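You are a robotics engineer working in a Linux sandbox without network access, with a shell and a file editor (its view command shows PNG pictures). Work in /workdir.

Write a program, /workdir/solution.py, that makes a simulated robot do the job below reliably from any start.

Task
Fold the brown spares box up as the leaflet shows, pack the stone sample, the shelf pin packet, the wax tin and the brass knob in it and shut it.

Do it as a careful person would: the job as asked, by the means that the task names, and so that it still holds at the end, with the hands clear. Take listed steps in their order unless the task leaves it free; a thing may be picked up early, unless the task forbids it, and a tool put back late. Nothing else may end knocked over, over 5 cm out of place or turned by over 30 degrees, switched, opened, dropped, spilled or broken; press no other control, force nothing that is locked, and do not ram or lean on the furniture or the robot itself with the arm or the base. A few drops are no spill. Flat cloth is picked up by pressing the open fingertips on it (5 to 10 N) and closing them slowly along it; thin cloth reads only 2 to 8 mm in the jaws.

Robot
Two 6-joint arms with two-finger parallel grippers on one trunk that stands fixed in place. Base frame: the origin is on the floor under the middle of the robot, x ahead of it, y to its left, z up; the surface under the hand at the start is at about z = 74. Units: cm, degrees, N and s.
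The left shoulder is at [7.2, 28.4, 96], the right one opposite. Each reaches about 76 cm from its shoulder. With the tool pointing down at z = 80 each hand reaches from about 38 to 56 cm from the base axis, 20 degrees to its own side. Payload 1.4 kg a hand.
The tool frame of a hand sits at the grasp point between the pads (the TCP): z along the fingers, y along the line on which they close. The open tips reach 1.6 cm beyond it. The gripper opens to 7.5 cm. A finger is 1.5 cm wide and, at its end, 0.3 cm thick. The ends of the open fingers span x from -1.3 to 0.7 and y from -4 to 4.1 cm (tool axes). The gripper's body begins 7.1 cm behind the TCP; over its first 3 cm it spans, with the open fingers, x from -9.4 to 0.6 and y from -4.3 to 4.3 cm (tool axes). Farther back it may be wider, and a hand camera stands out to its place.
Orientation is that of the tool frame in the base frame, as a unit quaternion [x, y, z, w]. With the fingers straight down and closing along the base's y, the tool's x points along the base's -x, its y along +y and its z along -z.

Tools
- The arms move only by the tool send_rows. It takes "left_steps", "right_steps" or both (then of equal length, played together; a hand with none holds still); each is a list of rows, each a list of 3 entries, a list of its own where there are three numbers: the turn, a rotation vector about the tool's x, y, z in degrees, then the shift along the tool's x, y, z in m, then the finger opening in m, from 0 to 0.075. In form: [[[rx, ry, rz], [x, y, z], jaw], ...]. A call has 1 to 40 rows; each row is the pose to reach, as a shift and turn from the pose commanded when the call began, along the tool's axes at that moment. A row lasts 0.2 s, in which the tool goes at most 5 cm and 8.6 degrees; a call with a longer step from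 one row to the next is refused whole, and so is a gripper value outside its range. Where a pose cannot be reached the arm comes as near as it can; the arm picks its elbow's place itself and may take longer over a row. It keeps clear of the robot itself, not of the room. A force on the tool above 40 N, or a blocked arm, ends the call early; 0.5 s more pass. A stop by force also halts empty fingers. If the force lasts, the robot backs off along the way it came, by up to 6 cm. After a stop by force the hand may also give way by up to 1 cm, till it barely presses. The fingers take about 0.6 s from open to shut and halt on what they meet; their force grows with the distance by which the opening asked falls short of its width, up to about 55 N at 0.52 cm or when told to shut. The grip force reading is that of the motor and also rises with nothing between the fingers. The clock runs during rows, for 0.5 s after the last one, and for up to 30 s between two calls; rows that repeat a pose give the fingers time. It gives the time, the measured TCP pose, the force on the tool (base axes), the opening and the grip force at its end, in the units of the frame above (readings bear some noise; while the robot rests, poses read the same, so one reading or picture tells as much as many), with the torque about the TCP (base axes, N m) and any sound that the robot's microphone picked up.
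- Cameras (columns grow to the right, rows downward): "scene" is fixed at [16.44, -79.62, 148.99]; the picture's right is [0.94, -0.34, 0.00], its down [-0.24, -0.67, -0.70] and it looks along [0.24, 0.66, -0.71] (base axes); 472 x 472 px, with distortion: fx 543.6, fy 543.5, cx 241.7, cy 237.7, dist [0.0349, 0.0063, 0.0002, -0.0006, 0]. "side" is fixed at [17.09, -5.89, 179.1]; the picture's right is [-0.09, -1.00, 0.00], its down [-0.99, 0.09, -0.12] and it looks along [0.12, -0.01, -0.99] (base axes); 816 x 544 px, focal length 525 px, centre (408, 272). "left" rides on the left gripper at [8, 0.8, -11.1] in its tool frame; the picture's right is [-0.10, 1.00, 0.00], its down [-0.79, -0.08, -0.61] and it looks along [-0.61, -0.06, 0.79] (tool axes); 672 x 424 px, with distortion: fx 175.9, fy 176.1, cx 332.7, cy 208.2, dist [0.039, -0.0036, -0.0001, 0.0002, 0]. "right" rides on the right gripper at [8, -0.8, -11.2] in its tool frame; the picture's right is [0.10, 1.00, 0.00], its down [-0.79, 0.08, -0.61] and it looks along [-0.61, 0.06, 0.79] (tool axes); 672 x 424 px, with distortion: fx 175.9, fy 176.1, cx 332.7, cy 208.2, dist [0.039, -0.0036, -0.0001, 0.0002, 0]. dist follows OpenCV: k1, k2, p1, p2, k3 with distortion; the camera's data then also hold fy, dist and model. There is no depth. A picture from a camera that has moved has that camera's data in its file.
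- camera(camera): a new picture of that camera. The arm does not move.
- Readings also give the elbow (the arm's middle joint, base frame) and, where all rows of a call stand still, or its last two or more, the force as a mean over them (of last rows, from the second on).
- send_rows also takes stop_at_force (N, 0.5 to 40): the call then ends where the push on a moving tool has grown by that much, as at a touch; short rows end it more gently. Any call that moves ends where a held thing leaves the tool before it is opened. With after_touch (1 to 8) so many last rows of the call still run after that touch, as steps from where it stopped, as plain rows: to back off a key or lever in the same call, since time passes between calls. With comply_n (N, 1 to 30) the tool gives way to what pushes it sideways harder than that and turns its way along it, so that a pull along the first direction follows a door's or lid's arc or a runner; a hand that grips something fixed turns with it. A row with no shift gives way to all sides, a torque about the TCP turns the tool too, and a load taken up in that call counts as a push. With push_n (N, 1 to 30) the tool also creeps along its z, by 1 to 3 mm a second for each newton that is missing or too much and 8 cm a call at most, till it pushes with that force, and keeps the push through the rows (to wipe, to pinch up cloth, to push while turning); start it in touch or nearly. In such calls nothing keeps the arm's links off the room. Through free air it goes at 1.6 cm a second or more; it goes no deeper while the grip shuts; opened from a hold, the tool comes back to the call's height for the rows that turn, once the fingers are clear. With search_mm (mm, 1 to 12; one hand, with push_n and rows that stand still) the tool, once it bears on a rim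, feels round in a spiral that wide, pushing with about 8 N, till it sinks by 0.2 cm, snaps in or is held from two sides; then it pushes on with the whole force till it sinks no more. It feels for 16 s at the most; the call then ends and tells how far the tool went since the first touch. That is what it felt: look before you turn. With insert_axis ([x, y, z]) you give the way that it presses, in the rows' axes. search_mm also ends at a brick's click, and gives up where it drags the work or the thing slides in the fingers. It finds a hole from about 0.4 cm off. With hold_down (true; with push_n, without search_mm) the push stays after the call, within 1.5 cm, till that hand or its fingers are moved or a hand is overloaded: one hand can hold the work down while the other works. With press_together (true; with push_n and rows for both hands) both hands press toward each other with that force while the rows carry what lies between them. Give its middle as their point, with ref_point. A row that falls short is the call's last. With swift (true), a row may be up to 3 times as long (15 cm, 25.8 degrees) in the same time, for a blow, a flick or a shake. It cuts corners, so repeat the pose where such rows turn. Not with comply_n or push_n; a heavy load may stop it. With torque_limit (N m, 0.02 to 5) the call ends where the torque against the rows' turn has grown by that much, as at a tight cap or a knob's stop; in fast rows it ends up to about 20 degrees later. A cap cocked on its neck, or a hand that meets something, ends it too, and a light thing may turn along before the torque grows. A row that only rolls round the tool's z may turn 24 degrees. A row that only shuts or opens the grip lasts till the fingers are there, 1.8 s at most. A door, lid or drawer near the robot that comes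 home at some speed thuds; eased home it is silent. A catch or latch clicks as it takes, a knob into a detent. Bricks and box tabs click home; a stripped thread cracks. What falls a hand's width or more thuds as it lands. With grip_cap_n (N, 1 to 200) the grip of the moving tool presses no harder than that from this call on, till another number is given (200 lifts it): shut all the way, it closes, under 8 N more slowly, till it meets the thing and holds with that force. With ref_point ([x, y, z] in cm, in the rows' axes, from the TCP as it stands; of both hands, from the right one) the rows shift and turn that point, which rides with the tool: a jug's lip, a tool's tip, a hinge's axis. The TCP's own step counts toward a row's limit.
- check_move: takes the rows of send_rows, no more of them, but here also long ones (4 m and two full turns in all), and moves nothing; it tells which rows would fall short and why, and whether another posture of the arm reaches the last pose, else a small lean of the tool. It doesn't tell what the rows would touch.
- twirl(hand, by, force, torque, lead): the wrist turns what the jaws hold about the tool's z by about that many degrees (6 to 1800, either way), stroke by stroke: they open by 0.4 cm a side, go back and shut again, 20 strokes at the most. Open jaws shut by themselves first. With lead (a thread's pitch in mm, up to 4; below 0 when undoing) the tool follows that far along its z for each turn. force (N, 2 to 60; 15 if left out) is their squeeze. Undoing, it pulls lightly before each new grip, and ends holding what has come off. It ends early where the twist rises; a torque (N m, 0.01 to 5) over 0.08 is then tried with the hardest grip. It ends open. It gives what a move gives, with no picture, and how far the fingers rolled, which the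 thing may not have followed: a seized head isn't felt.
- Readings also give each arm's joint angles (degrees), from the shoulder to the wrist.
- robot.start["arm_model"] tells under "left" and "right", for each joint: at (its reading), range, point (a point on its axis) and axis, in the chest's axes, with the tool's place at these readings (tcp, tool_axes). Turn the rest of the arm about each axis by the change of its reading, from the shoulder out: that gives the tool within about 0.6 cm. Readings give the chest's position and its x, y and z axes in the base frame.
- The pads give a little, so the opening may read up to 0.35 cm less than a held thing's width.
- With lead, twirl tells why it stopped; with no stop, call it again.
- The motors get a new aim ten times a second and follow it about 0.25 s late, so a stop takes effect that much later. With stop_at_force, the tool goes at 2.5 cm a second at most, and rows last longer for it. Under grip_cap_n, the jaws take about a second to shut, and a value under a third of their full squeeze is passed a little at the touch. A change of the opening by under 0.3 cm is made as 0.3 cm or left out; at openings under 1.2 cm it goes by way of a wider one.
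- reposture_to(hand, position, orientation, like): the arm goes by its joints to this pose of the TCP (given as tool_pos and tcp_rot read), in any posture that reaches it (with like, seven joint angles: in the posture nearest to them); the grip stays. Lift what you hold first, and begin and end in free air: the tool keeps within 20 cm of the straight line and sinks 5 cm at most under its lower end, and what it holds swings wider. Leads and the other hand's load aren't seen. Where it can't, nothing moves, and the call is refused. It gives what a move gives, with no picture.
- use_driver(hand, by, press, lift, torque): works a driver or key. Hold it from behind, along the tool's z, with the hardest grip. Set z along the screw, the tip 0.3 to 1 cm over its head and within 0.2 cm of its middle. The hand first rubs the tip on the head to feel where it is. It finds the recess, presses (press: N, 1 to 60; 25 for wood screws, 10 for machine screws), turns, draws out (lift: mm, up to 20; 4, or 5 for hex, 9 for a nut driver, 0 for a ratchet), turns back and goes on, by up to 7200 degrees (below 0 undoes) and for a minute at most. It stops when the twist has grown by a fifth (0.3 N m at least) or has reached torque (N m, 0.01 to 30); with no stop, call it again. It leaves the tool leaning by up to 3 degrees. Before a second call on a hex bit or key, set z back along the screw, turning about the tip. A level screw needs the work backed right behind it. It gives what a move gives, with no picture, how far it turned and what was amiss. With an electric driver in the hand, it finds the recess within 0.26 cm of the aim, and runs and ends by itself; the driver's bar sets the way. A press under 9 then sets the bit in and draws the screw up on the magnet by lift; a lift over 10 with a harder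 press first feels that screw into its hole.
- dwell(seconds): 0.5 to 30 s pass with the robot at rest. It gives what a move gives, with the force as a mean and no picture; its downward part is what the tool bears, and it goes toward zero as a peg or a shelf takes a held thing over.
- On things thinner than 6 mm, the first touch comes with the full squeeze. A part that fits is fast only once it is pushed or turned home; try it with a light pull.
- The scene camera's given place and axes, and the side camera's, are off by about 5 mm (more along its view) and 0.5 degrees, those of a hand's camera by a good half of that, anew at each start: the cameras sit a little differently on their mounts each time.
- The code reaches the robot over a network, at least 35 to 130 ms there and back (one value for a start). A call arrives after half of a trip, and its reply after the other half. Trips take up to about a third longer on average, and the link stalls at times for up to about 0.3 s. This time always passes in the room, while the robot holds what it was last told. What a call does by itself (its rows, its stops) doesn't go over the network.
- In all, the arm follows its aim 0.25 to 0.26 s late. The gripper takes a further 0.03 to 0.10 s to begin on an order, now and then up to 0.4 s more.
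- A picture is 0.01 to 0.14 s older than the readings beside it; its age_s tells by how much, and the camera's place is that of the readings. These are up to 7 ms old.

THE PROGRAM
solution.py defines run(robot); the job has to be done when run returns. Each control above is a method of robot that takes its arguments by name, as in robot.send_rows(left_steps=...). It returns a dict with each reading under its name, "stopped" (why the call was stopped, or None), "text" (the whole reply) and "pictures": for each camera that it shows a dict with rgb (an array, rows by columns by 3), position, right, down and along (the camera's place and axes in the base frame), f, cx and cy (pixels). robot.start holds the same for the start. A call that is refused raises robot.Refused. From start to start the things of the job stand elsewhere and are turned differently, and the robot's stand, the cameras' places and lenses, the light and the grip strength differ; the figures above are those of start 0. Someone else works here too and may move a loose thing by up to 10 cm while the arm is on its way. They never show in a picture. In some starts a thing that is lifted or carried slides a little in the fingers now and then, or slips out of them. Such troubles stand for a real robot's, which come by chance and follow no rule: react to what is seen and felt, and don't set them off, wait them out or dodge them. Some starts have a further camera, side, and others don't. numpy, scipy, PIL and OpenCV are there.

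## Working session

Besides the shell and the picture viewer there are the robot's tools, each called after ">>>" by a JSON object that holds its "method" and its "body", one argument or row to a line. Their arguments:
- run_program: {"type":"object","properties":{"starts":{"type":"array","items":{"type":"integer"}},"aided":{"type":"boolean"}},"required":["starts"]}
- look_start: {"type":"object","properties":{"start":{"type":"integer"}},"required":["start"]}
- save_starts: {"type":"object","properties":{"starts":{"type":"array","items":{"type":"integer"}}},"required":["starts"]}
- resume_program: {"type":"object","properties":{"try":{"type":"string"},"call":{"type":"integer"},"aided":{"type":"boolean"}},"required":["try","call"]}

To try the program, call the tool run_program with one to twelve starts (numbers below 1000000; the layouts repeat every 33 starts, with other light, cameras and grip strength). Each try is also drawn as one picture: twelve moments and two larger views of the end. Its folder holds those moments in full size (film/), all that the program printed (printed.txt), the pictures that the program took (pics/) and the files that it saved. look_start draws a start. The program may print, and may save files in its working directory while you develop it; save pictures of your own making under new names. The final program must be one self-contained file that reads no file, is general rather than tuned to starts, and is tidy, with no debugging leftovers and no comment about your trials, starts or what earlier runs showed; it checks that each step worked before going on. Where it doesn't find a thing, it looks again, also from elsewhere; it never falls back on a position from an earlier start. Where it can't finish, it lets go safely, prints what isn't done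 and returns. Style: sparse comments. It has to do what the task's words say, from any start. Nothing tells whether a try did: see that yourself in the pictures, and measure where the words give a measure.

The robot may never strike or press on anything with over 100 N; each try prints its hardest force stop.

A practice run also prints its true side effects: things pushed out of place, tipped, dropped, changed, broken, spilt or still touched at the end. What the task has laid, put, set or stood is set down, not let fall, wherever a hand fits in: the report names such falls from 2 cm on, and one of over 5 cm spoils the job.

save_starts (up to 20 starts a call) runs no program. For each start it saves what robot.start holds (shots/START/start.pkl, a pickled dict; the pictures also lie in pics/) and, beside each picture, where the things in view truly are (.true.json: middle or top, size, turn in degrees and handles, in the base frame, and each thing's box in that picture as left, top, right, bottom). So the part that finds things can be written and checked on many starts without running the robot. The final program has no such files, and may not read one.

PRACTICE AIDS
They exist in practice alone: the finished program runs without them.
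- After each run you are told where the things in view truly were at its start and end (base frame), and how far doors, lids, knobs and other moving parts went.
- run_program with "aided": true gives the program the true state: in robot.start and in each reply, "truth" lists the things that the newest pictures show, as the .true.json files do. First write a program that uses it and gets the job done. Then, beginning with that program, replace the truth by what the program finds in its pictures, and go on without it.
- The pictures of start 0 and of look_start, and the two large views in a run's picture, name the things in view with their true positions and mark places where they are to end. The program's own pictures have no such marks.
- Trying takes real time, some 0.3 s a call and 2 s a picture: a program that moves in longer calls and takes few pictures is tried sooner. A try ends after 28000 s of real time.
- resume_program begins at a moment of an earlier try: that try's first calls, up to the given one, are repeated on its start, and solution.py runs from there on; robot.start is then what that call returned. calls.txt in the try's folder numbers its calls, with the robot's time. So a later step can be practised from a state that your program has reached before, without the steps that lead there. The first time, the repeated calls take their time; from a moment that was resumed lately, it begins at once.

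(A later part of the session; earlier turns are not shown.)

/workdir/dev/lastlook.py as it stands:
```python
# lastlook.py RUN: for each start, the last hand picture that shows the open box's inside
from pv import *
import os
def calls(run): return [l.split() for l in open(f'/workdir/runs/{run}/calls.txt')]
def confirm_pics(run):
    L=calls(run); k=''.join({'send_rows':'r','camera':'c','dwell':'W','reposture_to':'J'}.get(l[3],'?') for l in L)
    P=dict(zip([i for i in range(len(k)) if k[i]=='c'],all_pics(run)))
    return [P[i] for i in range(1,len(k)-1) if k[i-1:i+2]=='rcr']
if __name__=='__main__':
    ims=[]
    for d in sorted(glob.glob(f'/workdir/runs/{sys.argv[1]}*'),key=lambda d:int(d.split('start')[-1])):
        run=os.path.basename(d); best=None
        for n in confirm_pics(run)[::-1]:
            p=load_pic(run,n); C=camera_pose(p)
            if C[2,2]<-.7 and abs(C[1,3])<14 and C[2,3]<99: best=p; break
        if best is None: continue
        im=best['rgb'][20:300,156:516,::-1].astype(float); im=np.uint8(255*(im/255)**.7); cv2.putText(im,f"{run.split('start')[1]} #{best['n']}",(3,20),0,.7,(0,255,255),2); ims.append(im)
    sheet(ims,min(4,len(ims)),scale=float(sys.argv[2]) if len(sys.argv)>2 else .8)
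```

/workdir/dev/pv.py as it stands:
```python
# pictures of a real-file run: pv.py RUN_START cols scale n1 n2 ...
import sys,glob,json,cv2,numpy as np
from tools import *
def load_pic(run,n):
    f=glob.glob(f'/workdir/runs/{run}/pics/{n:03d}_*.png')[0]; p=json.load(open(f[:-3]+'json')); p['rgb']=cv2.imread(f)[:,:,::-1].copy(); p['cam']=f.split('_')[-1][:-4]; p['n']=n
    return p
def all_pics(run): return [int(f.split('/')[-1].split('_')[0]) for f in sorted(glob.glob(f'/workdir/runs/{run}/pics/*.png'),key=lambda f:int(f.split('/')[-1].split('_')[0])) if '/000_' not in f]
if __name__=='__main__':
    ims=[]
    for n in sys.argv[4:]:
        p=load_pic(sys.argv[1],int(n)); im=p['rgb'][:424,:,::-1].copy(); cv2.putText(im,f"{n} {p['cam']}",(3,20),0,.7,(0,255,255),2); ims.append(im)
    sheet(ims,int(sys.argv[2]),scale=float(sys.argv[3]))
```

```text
truly, parts that move: brown spares box right back ear turns from 90 (shut) to 0 (open) degrees: 0 at the start, -27.7 to 145.9 on the way, 89.5 at the end; brown spares box right side turns from 90 (shut) to 0 (open) degrees: 0 at the start, 0 to 149.2 on the way, 89.5 at the end; brown spares box right front ear turns from 90 (shut) to 0 (open) degrees: -0 at the start, -27.7 to 146.4 on the way, 89.6 at the end; brown spares box right lid wing turns from 90 (shut) to 0 (open) degrees: 0 at the start, 0 to 163.3 on the way, 95.1 at the end; brown spares box left front ear turns from 90 (shut) to 0 (open) degrees: -0 at the start, -28.5 to 145.5 on the way, 89.6 at the end; brown spares box inner wall turns from 90 (shut) to 0 (open) degrees: -0 at the start, -0 to 104.2 on the way, 86.5 at the end; brown spares box wall top turns from 90 (shut) to 0 (open) degrees: -0 at the start, -0 to 137.2 on the way, 92.7 at the end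; brown spares box front wall turns from 90 (shut) to 0 (open) degrees: -0 at the start, -0 to 90.6 on the way, 89.5 at the end
The box is folded, packed and shut.

start 116: the program ran to its end; ended at 872 s after 454 calls; force stops 0; side effects: none; picture: runs/098_start116/film.png
truly, at the start (base frame, cm): brown spares box middle [45.7, -11.5, 74.1], turned -92.0 degrees; stone sample middle [33.4, 16.9, 74.9], turned 177.0 degrees; brown spares box inside top [45.8, -11.5, 74.2], turned -92.0 degrees; shelf pin packet middle [54.4, 22.6, 74.9], turned -112.0 degrees; wax tin middle [37.8, -40.6, 74.9], turned -26.0 degrees; brass knob middle [33.1, -32.0, 75.0], turned 142.0 degrees; brown spares box right front ear middle [35.5, -23.8, 74.1], turned to -0.0 degrees (shut 90.0, open 0.0); brown spares box left front ear middle [36.5, 1.5, 74.1], turned to -0.0 degrees (shut 90.0, open 0.0); brown spares box wall top middle [33.3, -11.0, 74.1], turned to -0.0 degrees (shut 90.0, open 0.0); brown spares box inner wall middle [30.5, -10.9, 74.1], turned to -0.0 degrees (shut 90.0, open 0.0); brown spares box front wall middle [36.1, -11.1, 74.1], turned to -0.0 degrees (shut 90.0, open 0.0); brown spares box right side middle [45.2, -24.2, 74.1], turned to 0.0 degrees (shut 90.0, open 0.0); brown spares box left side middle [46.2, 1.2, 74.1], turned to 0.0 degrees (shut 90.0, open 0.0); brown spares box right back ear middle [54.7, -24.5, 74.1], turned to 0.0 degrees (shut 90.0, open 0.0); brown spares box back wall middle [55.2, -11.9, 74.1], turned to -0.0 degrees (shut 90.0, open 0.0); brown spares box left back ear middle [55.7, 0.8, 74.1], turned to 0.0 degrees (shut 90.0, open 0.0)
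truly, at the end (base frame, cm): brown spares box middle [38.9, -0.3, 74.1], turned -91.0 degrees; stone sample middle [41.5, 3.7, 75.1], turned 179.0 degrees; brown spares box inside top [39.0, -0.3, 74.2], turned -91.0 degrees; shelf pin packet middle [36.2, 4.9, 75.1], turned -91.0 degrees; wax tin middle [40.7, -5.3, 75.1], turned 79.0 degrees; brass knob middle [35.9, -5.8, 75.2], turned 159.0 degrees; brown spares box right side middle [38.7, -10.4, 76.7], turned to 89.4 degrees (shut 90.0, open 0.0); brown spares box right lid wing middle [38.8, -9.9, 77.0], turned to 93.9 degrees (shut 90.0, open 0.0); brown spares box left side middle [39.0, 9.8, 76.7], turned to 89.4 degrees (shut 90.0, open 0.0); brown spares box left lid wing middle [39.1, 9.2, 77.0], turned to 96.8 degrees (shut 90.0, open 0.0); brown spares box left front ear middle [32.2, 7.0, 76.7], turned to 89.6 degrees (shut 90.0, open 0.0); brown spares box right back ear middle [45.5, -7.8, 76.7], turned to 89.6 degrees (shut 90.0, open 0.0); brown spares box left back ear middle [45.7, 6.9, 76.7], turned to 89.6 degrees (shut 90.0, open 0.0); brown spares box wall top middle [32.1, -0.2, 79.3], turned to 91.6 degrees (shut 90.0, open 0.0); brown spares box lid middle [39.2, -0.3, 79.0], turned to 92.7 degrees (shut 90.0, open 0.0); brown spares box inner wall middle [32.4, -0.2, 76.7], turned to 87.6 degrees (shut 90.0, open 0.0)
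truly, parts that move: brown spares box right front ear turns from 90 (shut) to 0 (open) degrees: -0 at the start, -27.7 to 145.3 on the way, 89.6 at the end; brown spares box left front ear turns from 90 (shut) to 0 (open) degrees: -0 at the start, -25.2 to 145.4 on the way, 89.6 at the end; brown spares box wall top turns from 90 (shut) to 0 (open) degrees: -0 at the start, -0 to 136.6 on the way, 91.6 at the end; brown spares box inner wall turns from 90 (shut) to 0 (open) degrees: -0 at the start, -0 to 106.3 on the way, 87.6 at the end; brown spares box front wall turns from 90 (shut) to 0 (open) degrees: -0 at the start, -0 to 90.6 on the way, 89.5 at the end; brown spares box right side turns from 90 (shut) to 0 (open) degrees: 0 at the start, 0 to 150 on the way, 89.4 at the end; brown spares box left side turns from 90 (shut) to 0 (open) degrees: 0 at the start, 0 to 148.1 on the way, 89.4 at the end; brown spares box right back ear turns from 90 (shut) to 0 (open) degrees: 0 at the start, -27.7 to 144.2 on the way, 89.6 at the end
pack the brass knob: the brass knob slipped out of the fingers
The box is folded, packed and shut.

start 117: the program ran to its end; ended at 1015 s after 547 calls; force stops 0; side effects: none; picture: runs/098_start117/film.png
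truly, at the start (base frame, cm): brown spares box middle [35.2, 3.1, 74.1], turned -67.0 degrees; stone sample middle [22.5, 33.6, 74.9], turned -8.0 degrees; brown spares box inside top [35.3, 3.2, 74.2], turned -67.0 degrees; shelf pin packet middle [27.9, 25.1, 74.9], turned 6.0 degrees; wax tin middle [53.5, -25.4, 74.9], turned 73.0 degrees; brass knob middle [22.6, -29.8, 75.0], turned -167.0 degrees; brown spares box right front ear middle [31.4, -12.3, 74.1], turned to -0.0 degrees (shut 90.0, open 0.0); brown spares box left back ear middle [38.9, 18.5, 74.1], turned to 0.0 degrees (shut 90.0, open 0.0); brown spares box left side middle [30.1, 14.8, 74.1], turned to 0.0 degrees (shut 90.0, open 0.0); brown spares box right side middle [40.3, -8.5, 74.1], turned to 0.0 degrees (shut 90.0, open 0.0); brown spares box back wall middle [44.0, 6.9, 74.1], turned to -0.0 degrees (shut 90.0, open 0.0); brown spares box front wall middle [26.4, -0.7, 74.1], turned to -0.0 degrees (shut 90.0, open 0.0); brown spares box wall top middle [23.8, -1.8, 74.1], turned to -0.0 degrees (shut 90.0, open 0.0); brown spares box inner wall middle [21.3, -2.9, 74.1], turned to -0.0 degrees (shut 90.0, open 0.0); brown spares box left lid wing middle [48.1, 21.5, 74.1], turned to 0.0 degrees (shut 90.0, open 0.0); brown spares box left front ear middle [21.3, 10.9, 74.1], turned to -0.0 degrees (shut 90.0, open 0.0)
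truly, at the end (base frame, cm): brown spares box middle [38.4, -0.2, 74.1], turned -91.0 degrees; stone sample middle [40.6, 4.4, 75.1], turned 178.0 degrees; shelf pin packet middle [35.7, 5.0, 75.1], turned 89.0 degrees; wax tin middle [40.8, -5.2, 75.1], turned -117.0 degrees; brass knob middle [35.5, -5.5, 75.2], turned 165.0 degrees; brown spares box right side middle [38.2, -10.3, 76.7], turned to 89.4 degrees (shut 90.0, open 0.0); brown spares box right lid wing middle [38.3, -9.8, 77.0], turned to 94.6 degrees (shut 90.0, open 0.0); brown spares box left side middle [38.6, 9.9, 76.7], turned to 89.4 degrees (shut 90.0, open 0.0); brown spares box left lid wing middle [38.7, 9.5, 77.0], turned to 92.0 degrees (shut 90.0, open 0.0); brown spares box right front ear middle [31.5, -7.3, 76.7], turned to 89.6 degrees (shut 90.0, open 0.0); brown spares box left front ear middle [31.8, 7.1, 76.7], turned to 89.6 degrees (shut 90.0, open 0.0); brown spares box right back ear middle [45.0, -7.6, 76.7], turned to 89.6 degrees (shut 90.0, open 0.0); brown spares box left back ear middle [45.2, 7.0, 76.7], turned to 89.6 degrees (shut 90.0, open 0.0); brown spares box wall top middle [31.6, -0.1, 79.3], turned to 92.7 degrees (shut 90.0, open 0.0); brown spares box lid middle [38.8, -0.2, 79.0], turned to 92.8 degrees (shut 90.0, open 0.0); brown spares box inner wall middle [31.9, -0.1, 76.7], turned to 86.5 degrees (shut 90.0, open 0.0)
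truly, parts that move: brown spares box right front ear turns from 90 (shut) to 0 (open) degrees: -0 at the start, -27.7 to 146.6 on the way, 89.6 at the end; brown spares box left back ear turns from 90 (shut) to 0 (open) degrees: 0 at the start, -21.5 to 146.5 on the way, 89.6 at the end; brown spares box left side turns from 90 (shut) to 0 (open) degrees: 0 at the start, 0 to 146.8 on the way, 89.4 at the end; brown spares box right side turns from 90 (shut) to 0 (open) degrees: 0 at the start, 0 to 149.8 on the way, 89.4 at the end; brown spares box back wall turns from 90 (shut) to 0 (open) degrees: -0 at the start, -2.3 to 90.5 on the way, 89.9 at the end; brown spares box front wall turns from 90 (shut) to 0 (open) degrees: -0 at the start, -0 to 90.5 on the way, 89.5 at the end; brown spares box wall top turns from 90 (shut) to 0 (open) degrees: -0 at the start, -0 to 135.8 on the way, 92.7 at the end; brown spares box inner wall turns from 90 (shut) to 0 (open) degrees: -0 at the start, -0 to 104.9 on the way, 86.5 at the end
clear the table round it: the shelf pin packet slipped out of the fingers
pack the wax tin: the wax tin slipped out of the fingers
The box is folded, packed and shut.

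start 118: the program ran to its end; ended at 832 s after 441 calls; force stops 0; side effects: none; picture: runs/098_start118/film.png
truly, at the start (base frame, cm): brown spares box middle [37.6, -1.3, 74.1], turned -105.0 degrees; stone sample middle [29.5, 30.1, 74.9], turned -86.0 degrees; brown spares box inside top [37.7, -1.4, 74.2], turned -105.0 degrees; shelf pin packet middle [42.8, 22.3, 74.9], turned -89.0 degrees; wax tin middle [43.5, -35.6, 74.9], turned -105.0 degrees; brass knob middle [28.2, -22.6, 75.0], turned -46.0 degrees; brown spares box left front ear middle [31.7, 13.5, 74.1], turned to -0.0 degrees (shut 90.0, open 0.0); brown spares box left side middle [41.0, 10.9, 74.1], turned to 0.0 degrees (shut 90.0, open 0.0); brown spares box front wall middle [28.4, 1.2, 74.1], turned to -0.0 degrees (shut 90.0, open 0.0); brown spares box wall top middle [25.6, 2.0, 74.1], turned to -0.0 degrees (shut 90.0, open 0.0); brown spares box inner wall middle [22.9, 2.7, 74.1], turned to -0.0 degrees (shut 90.0, open 0.0); brown spares box right side middle [34.2, -13.6, 74.1], turned to 0.0 degrees (shut 90.0, open 0.0); brown spares box right front ear middle [24.9, -11.0, 74.1], turned to -0.0 degrees (shut 90.0, open 0.0); brown spares box right back ear middle [43.4, -16.1, 74.1], turned to 0.0 degrees (shut 90.0, open 0.0); brown spares box left back ear middle [50.1, 8.4, 74.1], turned to 0.0 degrees (shut 90.0, open 0.0); brown spares box back wall middle [46.8, -3.9, 74.1], turned to -0.0 degrees (shut 90.0, open 0.0)
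truly, at the end (base frame, cm): brown spares box middle [39.3, 0.5, 74.1], turned -91.0 degrees; stone sample middle [41.5, 4.1, 75.1], turned 177.0 degrees; brown spares box inside top [39.4, 0.5, 74.2], turned -91.0 degrees; wax tin middle [41.8, -4.3, 75.1], turned -1.0 degrees; brass knob middle [36.2, -5.0, 75.2], turned -74.0 degrees; brown spares box right side middle [39.1, -9.7, 76.7], turned to 89.6 degrees (shut 90.0, open 0.0); brown spares box left side middle [39.5, 10.6, 76.7], turned to 89.6 degrees (shut 90.0, open 0.0); brown spares box left lid wing middle [39.8, 10.1, 77.0], turned to 92.0 degrees (shut 90.0, open 0.0); brown spares box left front ear middle [32.7, 7.8, 76.7], turned to 89.6 degrees (shut 90.0, open 0.0); brown spares box right front ear middle [32.5, -6.6, 76.7], turned to 89.6 degrees (shut 90.0, open 0.0); brown spares box left back ear middle [46.2, 7.7, 76.7], turned to 89.5 degrees (shut 90.0, open 0.0); brown spares box wall top middle [32.6, 0.6, 79.3], turned to 95.2 degrees (shut 90.0, open 0.0); brown spares box lid middle [39.9, 0.4, 79.0], turned to 94.9 degrees (shut 90.0, open 0.0); brown spares box front wall middle [32.3, 0.6, 76.7], turned to 89.5 degrees (shut 90.0, open 0.0); brown spares box inner wall middle [32.8, 0.6, 76.7], turned to 84.0 degrees (shut 90.0, open 0.0); brown spares box lid flap middle [33.2, 0.6, 76.5], turned to 85.0 degrees (shut 90.0, open 0.0)
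truly, parts that move: brown spares box left front ear turns from 90 (shut) to 0 (open) degrees: -0 at the start, -27.7 to 145.1 on the way, 89.6 at the end; brown spares box left side turns from 90 (shut) to 0 (open) degrees: 0 at the start, 0 to 149.2 on the way, 89.6 at the end; brown spares box front wall turns from 90 (shut) to 0 (open) degrees: -0 at the start, -0.1 to 90.5 on the way, 89.5 at the end; brown spares box wall top turns from 90 (shut) to 0 (open) degrees: -0 at the start, -0 to 136.2 on the way, 95.2 at the end; brown spares box inner wall turns from 90 (shut) to 0 (open) degrees: -0 at the start, -0 to 105.8 on the way, 84 at the end; brown spares box right side turns from 90 (shut) to 0 (open) degrees: 0 at the start, 0 to 148 on the way, 89.6 at the end; brown spares box right front ear turns from 90 (shut) to 0 (open) degrees: -0 at the start, -24.8 to 146.2 on the way, 89.6 at the end; brown spares box right back ear turns from 90 (shut) to 0 (open) degrees: 0 at the start, -24.7 to 145.4 on the way, 89.5 at the end
The box is folded, packed and shut.

start 119: the program ran to its end; ended at 818 s after 427 calls; force stops 0; side effects: none; picture: runs/098_start119/film.png
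truly, at the start (base frame, cm): brown spares box middle [39.8, 2.2, 74.1], turned -87.0 degrees; stone sample middle [51.5, 29.1, 74.9], turned 168.0 degrees; brown spares box inside top [39.9, 2.2, 74.2], turned -87.0 degrees; shelf pin packet middle [28.4, 32.3, 74.9], turned 86.0 degrees; wax tin middle [52.0, -23.3, 74.9], turned 22.0 degrees; brass knob middle [44.9, -22.9, 75.0], turned -74.0 degrees; brown spares box left side middle [39.1, 14.9, 74.1], turned to 0.0 degrees (shut 90.0, open 0.0); brown spares box left front ear middle [29.4, 14.3, 74.1], turned to -0.0 degrees (shut 90.0, open 0.0); brown spares box left back ear middle [48.6, 15.4, 74.1], turned to 0.0 degrees (shut 90.0, open 0.0); brown spares box front wall middle [30.3, 1.6, 74.1], turned to -0.0 degrees (shut 90.0, open 0.0); brown spares box wall top middle [27.4, 1.4, 74.1], turned to -0.0 degrees (shut 90.0, open 0.0); brown spares box inner wall middle [24.6, 1.3, 74.1], turned to -0.0 degrees (shut 90.0, open 0.0); brown spares box back wall middle [49.4, 2.7, 74.1], turned to -0.0 degrees (shut 90.0, open 0.0); brown spares box left lid wing middle [58.2, 15.0, 74.1], turned to 0.0 degrees (shut 90.0, open 0.0); brown spares box lid middle [58.6, 3.3, 74.1], turned to 0.0 degrees (shut 90.0, open 0.0); brown spares box right side middle [40.6, -10.5, 74.1], turned to 0.0 degrees (shut 90.0, open 0.0)
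truly, at the end (base frame, cm): brown spares box middle [38.9, 0.5, 74.1], turned -91.0 degrees; stone sample middle [41.1, 4.7, 75.1], turned -1.0 degrees; brown spares box inside top [39.0, 0.5, 74.2], turned -91.0 degrees; shelf pin packet middle [35.9, 5.6, 75.1], turned 89.0 degrees; wax tin middle [41.3, -4.5, 75.1], turned 64.0 degrees; brass knob middle [35.8, -4.7, 75.2], turned -86.0 degrees; brown spares box left side middle [39.0, 10.7, 76.7], turned to 89.4 degrees (shut 90.0, open 0.0); brown spares box left lid wing middle [39.1, 10.1, 77.0], turned to 95.0 degrees (shut 90.0, open 0.0); brown spares box right side middle [38.7, -9.6, 76.7], turned to 89.4 degrees (shut 90.0, open 0.0); brown spares box right lid wing middle [38.8, -9.0, 77.0], turned to 96.5 degrees (shut 90.0, open 0.0); brown spares box left front ear middle [32.3, 7.9, 76.7], turned to 89.6 degrees (shut 90.0, open 0.0); brown spares box right front ear middle [32.0, -6.5, 76.7], turned to 89.6 degrees (shut 90.0, open 0.0); brown spares box left back ear middle [45.7, 7.8, 76.7], turned to 89.6 degrees (shut 90.0, open 0.0); brown spares box right back ear middle [45.5, -6.9, 76.7], turned to 89.6 degrees (shut 90.0, open 0.0); brown spares box wall top middle [32.1, 0.7, 79.3], turned to 91.5 degrees (shut 90.0, open 0.0); brown spares box lid middle [39.2, 0.5, 79.0], turned to 92.7 degrees (shut 90.0, open 0.0)
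truly, parts that move: brown spares box left side turns from 90 (shut) to 0 (open) degrees: 0 at the start, 0 to 148.5 on the way, 89.4 at the end; brown spares box left front ear turns from 90 (shut) to 0 (open) degrees: -0 at the start, -26.1 to 146.2 on the way, 89.6 at the end; brown spares box left back ear turns from 90 (shut) to 0 (open) degrees: 0 at the start, -26.1 to 144.2 on the way, 89.6 at the end; brown spares box front wall turns from 90 (shut) to 0 (open) degrees: -0 at the start, -0.2 to 89.8 on the way, 89.5 at the end; brown spares box wall top turns from 90 (shut) to 0 (open) degrees: -0 at the start, -0 to 137.3 on the way, 91.5 at the end; brown spares box inner wall turns from 90 (shut) to 0 (open) degrees: -0 at the start, -0 to 105.2 on the way, 87.7 at the end; brown spares box back wall turns from 90 (shut) to 0 (open) degrees: -0 at the start, -2.1 to 90.5 on the way, 90 at the end; brown spares box left lid wing turns from 90 (shut) to 0 (open) degrees: 0 at the start, 0 to 163.6 on the way, 95 at the end
The box is folded, packed and shut.

start 120: the program ran to its end; ended at 809 s after 414 calls; force stops 0; side effects: none; picture: runs/098_start120/film.png
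truly, at the start (base frame, cm): brown spares box middle [43.7, -1.7, 74.1], turned -96.0 degrees; stone sample middle [38.4, 34.4, 74.9], turned -115.0 degrees; brown spares box inside top [43.8, -1.7, 74.2], turned -96.0 degrees; shelf pin packet middle [50.7, 29.9, 74.9], turned -19.0 degrees; wax tin middle [43.8, -29.2, 74.9], turned -7.0 degrees; brass knob middle [61.2, -30.1, 75.0], turned 99.0 degrees; brown spares box left front ear middle [35.5, 11.9, 74.1], turned to -0.0 degrees (shut 90.0, open 0.0); brown spares box inner wall middle [28.6, -0.1, 74.1], turned to -0.0 degrees (shut 90.0, open 0.0); brown spares box wall top middle [31.4, -0.4, 74.1], turned to -0.0 degrees (shut 90.0, open 0.0); brown spares box front wall middle [34.2, -0.7, 74.1], turned to -0.0 degrees (shut 90.0, open 0.0); brown spares box left side middle [45.1, 10.9, 74.1], turned to 0.0 degrees (shut 90.0, open 0.0); brown spares box right front ear middle [32.8, -13.3, 74.1], turned to -0.0 degrees (shut 90.0, open 0.0); brown spares box left back ear middle [54.5, 9.9, 74.1], turned to 0.0 degrees (shut 90.0, open 0.0); brown spares box right side middle [42.4, -14.3, 74.1], turned to 0.0 degrees (shut 90.0, open 0.0); brown spares box back wall middle [53.2, -2.7, 74.1], turned to -0.0 degrees (shut 90.0, open 0.0); brown spares box right back ear middle [51.8, -15.3, 74.1], turned to 0.0 degrees (shut 90.0, open 0.0)
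truly, at the end (base frame, cm): brown spares box middle [39.1, -0.2, 74.1], turned -91.0 degrees; stone sample middle [41.3, 3.9, 75.1], turned 179.0 degrees; brown spares box inside top [39.2, -0.2, 74.2], turned -91.0 degrees; shelf pin packet middle [36.1, 4.7, 75.1], turned -92.0 degrees; wax tin middle [41.5, -5.2, 75.1], turned 83.0 degrees; brass knob middle [36.1, -5.5, 75.2], turned 108.0 degrees; brown spares box right side middle [39.0, -10.3, 76.7], turned to 89.4 degrees (shut 90.0, open 0.0); brown spares box right lid wing middle [39.1, -9.7, 77.0], turned to 95.8 degrees (shut 90.0, open 0.0); brown spares box left side middle [39.2, 10.0, 76.7], turned to 89.4 degrees (shut 90.0, open 0.0); brown spares box left lid wing middle [39.3, 9.4, 77.0], turned to 96.2 degrees (shut 90.0, open 0.0); brown spares box right front ear middle [32.2, -7.3, 76.7], turned to 89.6 degrees (shut 90.0, open 0.0); brown spares box left front ear middle [32.4, 7.1, 76.7], turned to 89.6 degrees (shut 90.0, open 0.0); brown spares box right back ear middle [45.7, -7.6, 76.7], turned to 89.6 degrees (shut 90.0, open 0.0); brown spares box left back ear middle [45.9, 7.1, 76.7], turned to 89.6 degrees (shut 90.0, open 0.0); brown spares box wall top middle [32.3, -0.1, 79.3], turned to 90.4 degrees (shut 90.0, open 0.0); brown spares box lid middle [39.4, -0.2, 79.0], turned to 93.0 degrees (shut 90.0, open 0.0)
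truly, parts that move: brown spares box left front ear turns from 90 (shut) to 0 (open) degrees: -0 at the start, -22.2 to 145.2 on the way, 89.6 at the end; brown spares box inner wall turns from 90 (shut) to 0 (open) degrees: -0 at the start, -0 to 104.9 on the way, 88.8 at the end; brown spares box wall top turns from 90 (shut) to 0 (open) degrees: -0 at the start, -0 to 136.4 on the way, 90.4 at the end; brown spares box front wall turns from 90 (shut) to 0 (open) degrees: -0 at the start, -0 to 90.5 on the way, 89.5 at the end; brown spares box left side turns from 90 (shut) to 0 (open) degrees: 0 at the start, 0 to 147.1 on the way, 89.4 at the end; brown spares box right front ear turns from 90 (shut) to 0 (open) degrees: -0 at the start, -24.3 to 145.1 on the way, 89.6 at the end; brown spares box left back ear turns from 90 (shut) to 0 (open) degrees: 0 at the start, -22.1 to 146.9 on the way, 89.6 at the end; brown spares box right side turns from 90 (shut) to 0 (open) degrees: 0 at the start, 0 to 147.8 on the way, 89.4 at the end
The box is folded, packed and shut.

start 121: the program ran to its end; ended at 863 s after 445 calls; force stops 0; side effects: none; picture: runs/098_start121/film.png
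truly, at the start (base frame, cm): brown spares box middle [39.9, 1.9, 74.1], turned -102.0 degrees; stone sample middle [51.2, 38.0, 74.9], turned -177.0 degrees; brown spares box inside top [40.1, 1.9, 74.2], turned -102.0 degrees; shelf pin packet middle [54.6, 23.2, 74.9], turned -106.0 degrees; wax tin middle [57.7, -26.0, 74.9], turned 52.0 degrees; brass knob middle [39.4, -15.6, 75.0], turned 8.0 degrees; brown spares box left front ear middle [33.2, 16.4, 74.1], turned to -0.0 degrees (shut 90.0, open 0.0); brown spares box wall top middle [27.8, 4.6, 74.1], turned to -0.0 degrees (shut 90.0, open 0.0); brown spares box inner wall middle [25.1, 5.1, 74.1], turned to -0.0 degrees (shut 90.0, open 0.0); brown spares box front wall middle [30.6, 4.0, 74.1], turned to -0.0 degrees (shut 90.0, open 0.0); brown spares box left side middle [42.6, 14.4, 74.1], turned to 0.0 degrees (shut 90.0, open 0.0); brown spares box left back ear middle [51.9, 12.3, 74.1], turned to 0.0 degrees (shut 90.0, open 0.0); brown spares box right front ear middle [27.8, -8.4, 74.1], turned to -0.0 degrees (shut 90.0, open 0.0); brown spares box back wall middle [49.3, -0.1, 74.1], turned to -0.0 degrees (shut 90.0, open 0.0); brown spares box right side middle [37.3, -10.5, 74.1], turned to 0.0 degrees (shut 90.0, open 0.0); brown spares box left lid wing middle [61.1, 9.4, 74.1], turned to 0.0 degrees (shut 90.0, open 0.0)
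truly, at the end (base frame, cm): brown spares box middle [39.7, 0.3, 74.1], turned -91.0 degrees; stone sample middle [42.0, 4.4, 75.1], turned -2.0 degrees; brown spares box inside top [39.8, 0.3, 74.2], turned -91.0 degrees; shelf pin packet middle [37.2, 5.2, 75.1], turned 88.0 degrees; wax tin middle [41.9, -4.5, 75.1], turned 36.0 degrees; brass knob middle [37.1, -5.0, 75.2], turned -16.0 degrees; brown spares box left side middle [39.9, 10.4, 76.7], turned to 89.6 degrees (shut 90.0, open 0.0); brown spares box left lid wing middle [40.2, 9.9, 77.0], turned to 94.2 degrees (shut 90.0, open 0.0); brown spares box right side middle [39.5, -9.8, 76.7], turned to 89.6 degrees (shut 90.0, open 0.0); brown spares box right lid wing middle [39.8, -9.3, 77.0], turned to 95.4 degrees (shut 90.0, open 0.0); brown spares box left front ear middle [33.1, 7.6, 76.7], turned to 89.6 degrees (shut 90.0, open 0.0); brown spares box right front ear middle [32.8, -6.7, 76.7], turned to 89.6 degrees (shut 90.0, open 0.0); brown spares box left back ear middle [46.6, 7.5, 76.7], turned to 89.5 degrees (shut 90.0, open 0.0); brown spares box right back ear middle [46.3, -7.2, 76.7], turned to 89.5 degrees (shut 90.0, open 0.0); brown spares box wall top middle [33.0, 0.4, 79.3], turned to 94.6 degrees (shut 90.0, open 0.0); brown spares box lid middle [40.3, 0.3, 79.0], turned to 94.8 degrees (shut 90.0, open 0.0)
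truly, parts that move: brown spares box left front ear turns from 90 (shut) to 0 (open) degrees: -0 at the start, -28.8 to 145.2 on the way, 89.6 at the end; brown spares box wall top turns from 90 (shut) to 0 (open) degrees: -0 at the start, -0 to 138.1 on the way, 94.6 at the end; brown spares box inner wall turns from 90 (shut) to 0 (open) degrees: -0 at the start, -0 to 103.4 on the way, 84.6 at the end; brown spares box front wall turns from 90 (shut) to 0 (open) degrees: -0 at the start, -0.1 to 90.5 on the way, 89.5 at the end; brown spares box left side turns from 90 (shut) to 0 (open) degrees: 0 at the start, 0 to 150.4 on the way, 89.6 at the end; brown spares box left back ear turns from 90 (shut) to 0 (open) degrees: 0 at the start, -28.8 to 146.5 on the way, 89.5 at the end; brown spares box right front ear turns from 90 (shut) to 0 (open) degrees: -0 at the start, -23.5 to 145.6 on the way, 89.6 at the end; brown spares box back wall turns from 90 (shut) to 0 (open) degrees: -0 at the start, -2.1 to 90.5 on the way, 87.9 at the end
The box is folded, packed and shut.

start 122: the program ran to its end; ended at 877 s after 459 calls; force stops 0; side effects: none; picture: runs/098_start122/film.png
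truly, at the start (base frame, cm): brown spares box middle [39.1, 3.3, 74.1], turned -87.0 degrees; stone sample middle [30.2, 27.3, 74.9], turned 141.0 degrees; brown spares box inside top [39.2, 3.3, 74.2], turned -87.0 degrees; shelf pin packet middle [42.7, 31.0, 74.9], turned -20.0 degrees; wax tin middle [51.6, -18.9, 74.9], turned -76.0 degrees; brass knob middle [42.5, -22.5, 75.0], turned 91.0 degrees; brown spares box left front ear middle [28.9, 15.5, 74.1], turned to -0.0 degrees (shut 90.0, open 0.0); brown spares box left side middle [38.5, 16.0, 74.1], turned to 0.0 degrees (shut 90.0, open 0.0); brown spares box front wall middle [29.5, 2.9, 74.1], turned to -0.0 degrees (shut 90.0, open 0.0); brown spares box wall top middle [26.7, 2.8, 74.1], turned to -0.0 degrees (shut 90.0, open 0.0); brown spares box inner wall middle [23.9, 2.6, 74.1], turned to -0.0 degrees (shut 90.0, open 0.0); brown spares box left back ear middle [48.0, 16.4, 74.1], turned to 0.0 degrees (shut 90.0, open 0.0); brown spares box back wall middle [48.7, 3.7, 74.1], turned to -0.0 degrees (shut 90.0, open 0.0); brown spares box right front ear middle [30.0, -9.8, 74.1], turned to -0.0 degrees (shut 90.0, open 0.0); brown spares box right side middle [39.7, -9.4, 74.1], turned to 0.0 degrees (shut 90.0, open 0.0); brown spares box left lid wing middle [57.7, 15.9, 74.1], turned to 0.0 degrees (shut 90.0, open 0.0)
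truly, at the end (base frame, cm): brown spares box middle [39.0, 0.6, 74.1], turned -90.0 degrees; stone sample middle [41.0, 5.1, 75.1], turned 0.0 degrees; brown spares box inside top [39.1, 0.6, 74.2], turned -90.0 degrees; wax tin middle [41.2, -4.1, 75.1], turned 27.0 degrees; brass knob middle [36.1, -4.8, 75.2], turned 68.0 degrees; brown spares box left side middle [39.0, 10.8, 76.7], turned to 89.4 degrees (shut 90.0, open 0.0); brown spares box left lid wing middle [39.1, 10.2, 77.0], turned to 96.3 degrees (shut 90.0, open 0.0); brown spares box right side middle [39.0, -9.5, 76.7], turned to 89.4 degrees (shut 90.0, open 0.0); brown spares box right lid wing middle [39.1, -8.9, 77.0], turned to 95.9 degrees (shut 90.0, open 0.0); brown spares box left front ear middle [32.2, 7.8, 76.7], turned to 89.6 degrees (shut 90.0, open 0.0); brown spares box right front ear middle [32.2, -6.6, 76.7], turned to 89.6 degrees (shut 90.0, open 0.0); brown spares box left back ear middle [45.7, 8.0, 76.7], turned to 89.6 degrees (shut 90.0, open 0.0); brown spares box right back ear middle [45.7, -6.7, 76.7], turned to 89.6 degrees (shut 90.0, open 0.0); brown spares box wall top middle [32.2, 0.6, 79.3], turned to 91.9 degrees (shut 90.0, open 0.0); brown spares box lid middle [39.3, 0.6, 79.0], turned to 92.8 degrees (shut 90.0, open 0.0); brown spares box inner wall middle [32.5, 0.6, 76.7], turned to 87.3 degrees (shut 90.0, open 0.0)
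truly, parts that move: brown spares box left front ear turns from 90 (shut) to 0 (open) degrees: -0 at the start, -26.8 to 145.6 on the way, 89.6 at the end; brown spares box left side turns from 90 (shut) to 0 (open) degrees: 0 at the start, 0 to 148.7 on the way, 89.4 at the end; brown spares box front wall turns from 90 (shut) to 0 (open) degrees: -0 at the start, -0 to 90.6 on the way, 89.5 at the end; brown spares box wall top turns from 90 (shut) to 0 (open) degrees: -0 at the start, -0 to 135.5 on the way, 91.9 at the end; brown spares box inner wall turns from 90 (shut) to 0 (open) degrees: -0 at the start, -0 to 104.3 on the way, 87.3 at the end; brown spares box left back ear turns from 90 (shut) to 0 (open) degrees: 0 at the start, -26.7 to 146.6 on the way, 89.6 at the end; brown spares box back wall turns from 90 (shut) to 0 (open) degrees: -0 at the start, -2.1 to 90.5 on the way, 89.9 at the end; brown spares box right front ear turns from 90 (shut) to 0 (open) degrees: -0 at the start, -25.4 to 145.4 on the way, 89.6 at the end
The box is folded, packed and shut.

start 123: the program ran to its end; ended at 923 s after 490 calls; force stops 0; side effects: none; picture: runs/098_start123/film.png
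truly, at the start (base frame, cm): brown spares box middle [30.8, 6.3, 74.1], turned -73.0 degrees; stone sample middle [45.1, 35.0, 74.9], turned 160.0 degrees; brown spares box inside top [30.9, 6.3, 74.2], turned -73.0 degrees; shelf pin packet middle [25.0, 40.9, 74.9], turned -128.0 degrees; wax tin middle [31.4, -22.9, 74.9], turned 50.0 degrees; brass knob middle [30.6, -11.6, 75.0], turned 65.0 degrees; brown spares box right front ear middle [25.2, -8.7, 74.1], turned to -0.0 degrees (shut 90.0, open 0.0); brown spares box right side middle [34.5, -5.9, 74.1], turned to 0.0 degrees (shut 90.0, open 0.0); brown spares box front wall middle [21.6, 3.5, 74.1], turned to -0.0 degrees (shut 90.0, open 0.0); brown spares box wall top middle [18.9, 2.7, 74.1], turned to -0.0 degrees (shut 90.0, open 0.0); brown spares box inner wall middle [16.2, 1.9, 74.1], turned to -0.0 degrees (shut 90.0, open 0.0); brown spares box right back ear middle [43.5, -3.1, 74.1], turned to 0.0 degrees (shut 90.0, open 0.0); brown spares box back wall middle [40.0, 9.0, 74.1], turned to -0.0 degrees (shut 90.0, open 0.0); brown spares box left back ear middle [36.2, 21.1, 74.1], turned to 0.0 degrees (shut 90.0, open 0.0); brown spares box left side middle [27.1, 18.4, 74.1], turned to 0.0 degrees (shut 90.0, open 0.0); brown spares box left front ear middle [17.9, 15.6, 74.1], turned to -0.0 degrees (shut 90.0, open 0.0)
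truly, at the end (base frame, cm): brown spares box middle [39.5, 0.2, 74.1], turned -91.0 degrees; shelf pin packet middle [36.7, 5.2, 75.1], turned -90.0 degrees; wax tin middle [41.5, -4.8, 75.1], turned 124.0 degrees; brown spares box left side middle [39.7, 10.4, 76.7], turned to 89.4 degrees (shut 90.0, open 0.0); brown spares box left lid wing middle [39.8, 9.7, 77.0], turned to 96.6 degrees (shut 90.0, open 0.0); brown spares box right side middle [39.3, -9.9, 76.7], turned to 89.4 degrees (shut 90.0, open 0.0); brown spares box right lid wing middle [39.4, -9.3, 77.0], turned to 95.4 degrees (shut 90.0, open 0.0); brown spares box left front ear middle [32.9, 7.6, 76.7], turned to 89.6 degrees (shut 90.0, open 0.0); brown spares box right front ear middle [32.6, -6.8, 76.7], turned to 89.6 degrees (shut 90.0, open 0.0); brown spares box left back ear middle [46.4, 7.5, 76.7], turned to 89.6 degrees (shut 90.0, open 0.0); brown spares box wall top middle [32.8, 0.4, 79.3], turned to 92.4 degrees (shut 90.0, open 0.0); brown spares box lid middle [39.9, 0.2, 79.0], turned to 92.7 degrees (shut 90.0, open 0.0); brown spares box inner wall middle [33.0, 0.4, 76.7], turned to 86.8 degrees (shut 90.0, open 0.0); brown spares box front wall middle [32.5, 0.4, 76.7], turned to 89.5 degrees (shut 90.0, open 0.0); brown spares box lid flap middle [33.3, 0.3, 76.5], turned to 87.5 degrees (shut 90.0, open 0.0); brown spares box back wall middle [46.5, 0.1, 76.7], turned to 90.0 degrees (shut 90.0, open 0.0)
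truly, parts that move: brown spares box right front ear turns from 90 (shut) to 0 (open) degrees: -0 at the start, -29.5 to 145.3 on the way, 89.6 at the end; brown spares box right side turns from 90 (shut) to 0 (open) degrees: 0 at the start, 0 to 150.5 on the way, 89.4 at the end; brown spares box front wall turns from 90 (shut) to 0 (open) degrees: -0 at the start, -0 to 90.5 on the way, 89.5 at the end; brown spares box wall top turns from 90 (shut) to 0 (open) degrees: -0 at the start, -0 to 137.1 on the way, 92.4 at the end; brown spares box inner wall turns from 90 (shut) to 0 (open) degrees: -0 at the start, -0.1 to 105.1 on the way, 86.8 at the end; brown spares box right back ear turns from 90 (shut) to 0 (open) degrees: 0 at the start, -29.4 to 146.1 on the way, 89.6 at the end; brown spares box back wall turns from 90 (shut) to 0 (open) degrees: -0 at the start, -2.2 to 90.5 on the way, 90 at the end; brown spares box left back ear turns from 90 (shut) to 0 (open) degrees: 0 at the start, -24.4 to 146.9 on the way, 89.6 at the end
a move was stopped: out of reach
The box is folded, packed and shut.
```

```bash
cd /workdir; cmp solution.py dev/job_097.py && echo same; cd dev; python3 lastlook.py 098 .85; ls -la /workdir/v/a.png; wc /workdir/solution.py
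```

```text
same
-rw-r--r-- 1 agent agent 1053555 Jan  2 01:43 /workdir/v/a.png
 2188 12177 94335 /workdir/solution.py
```

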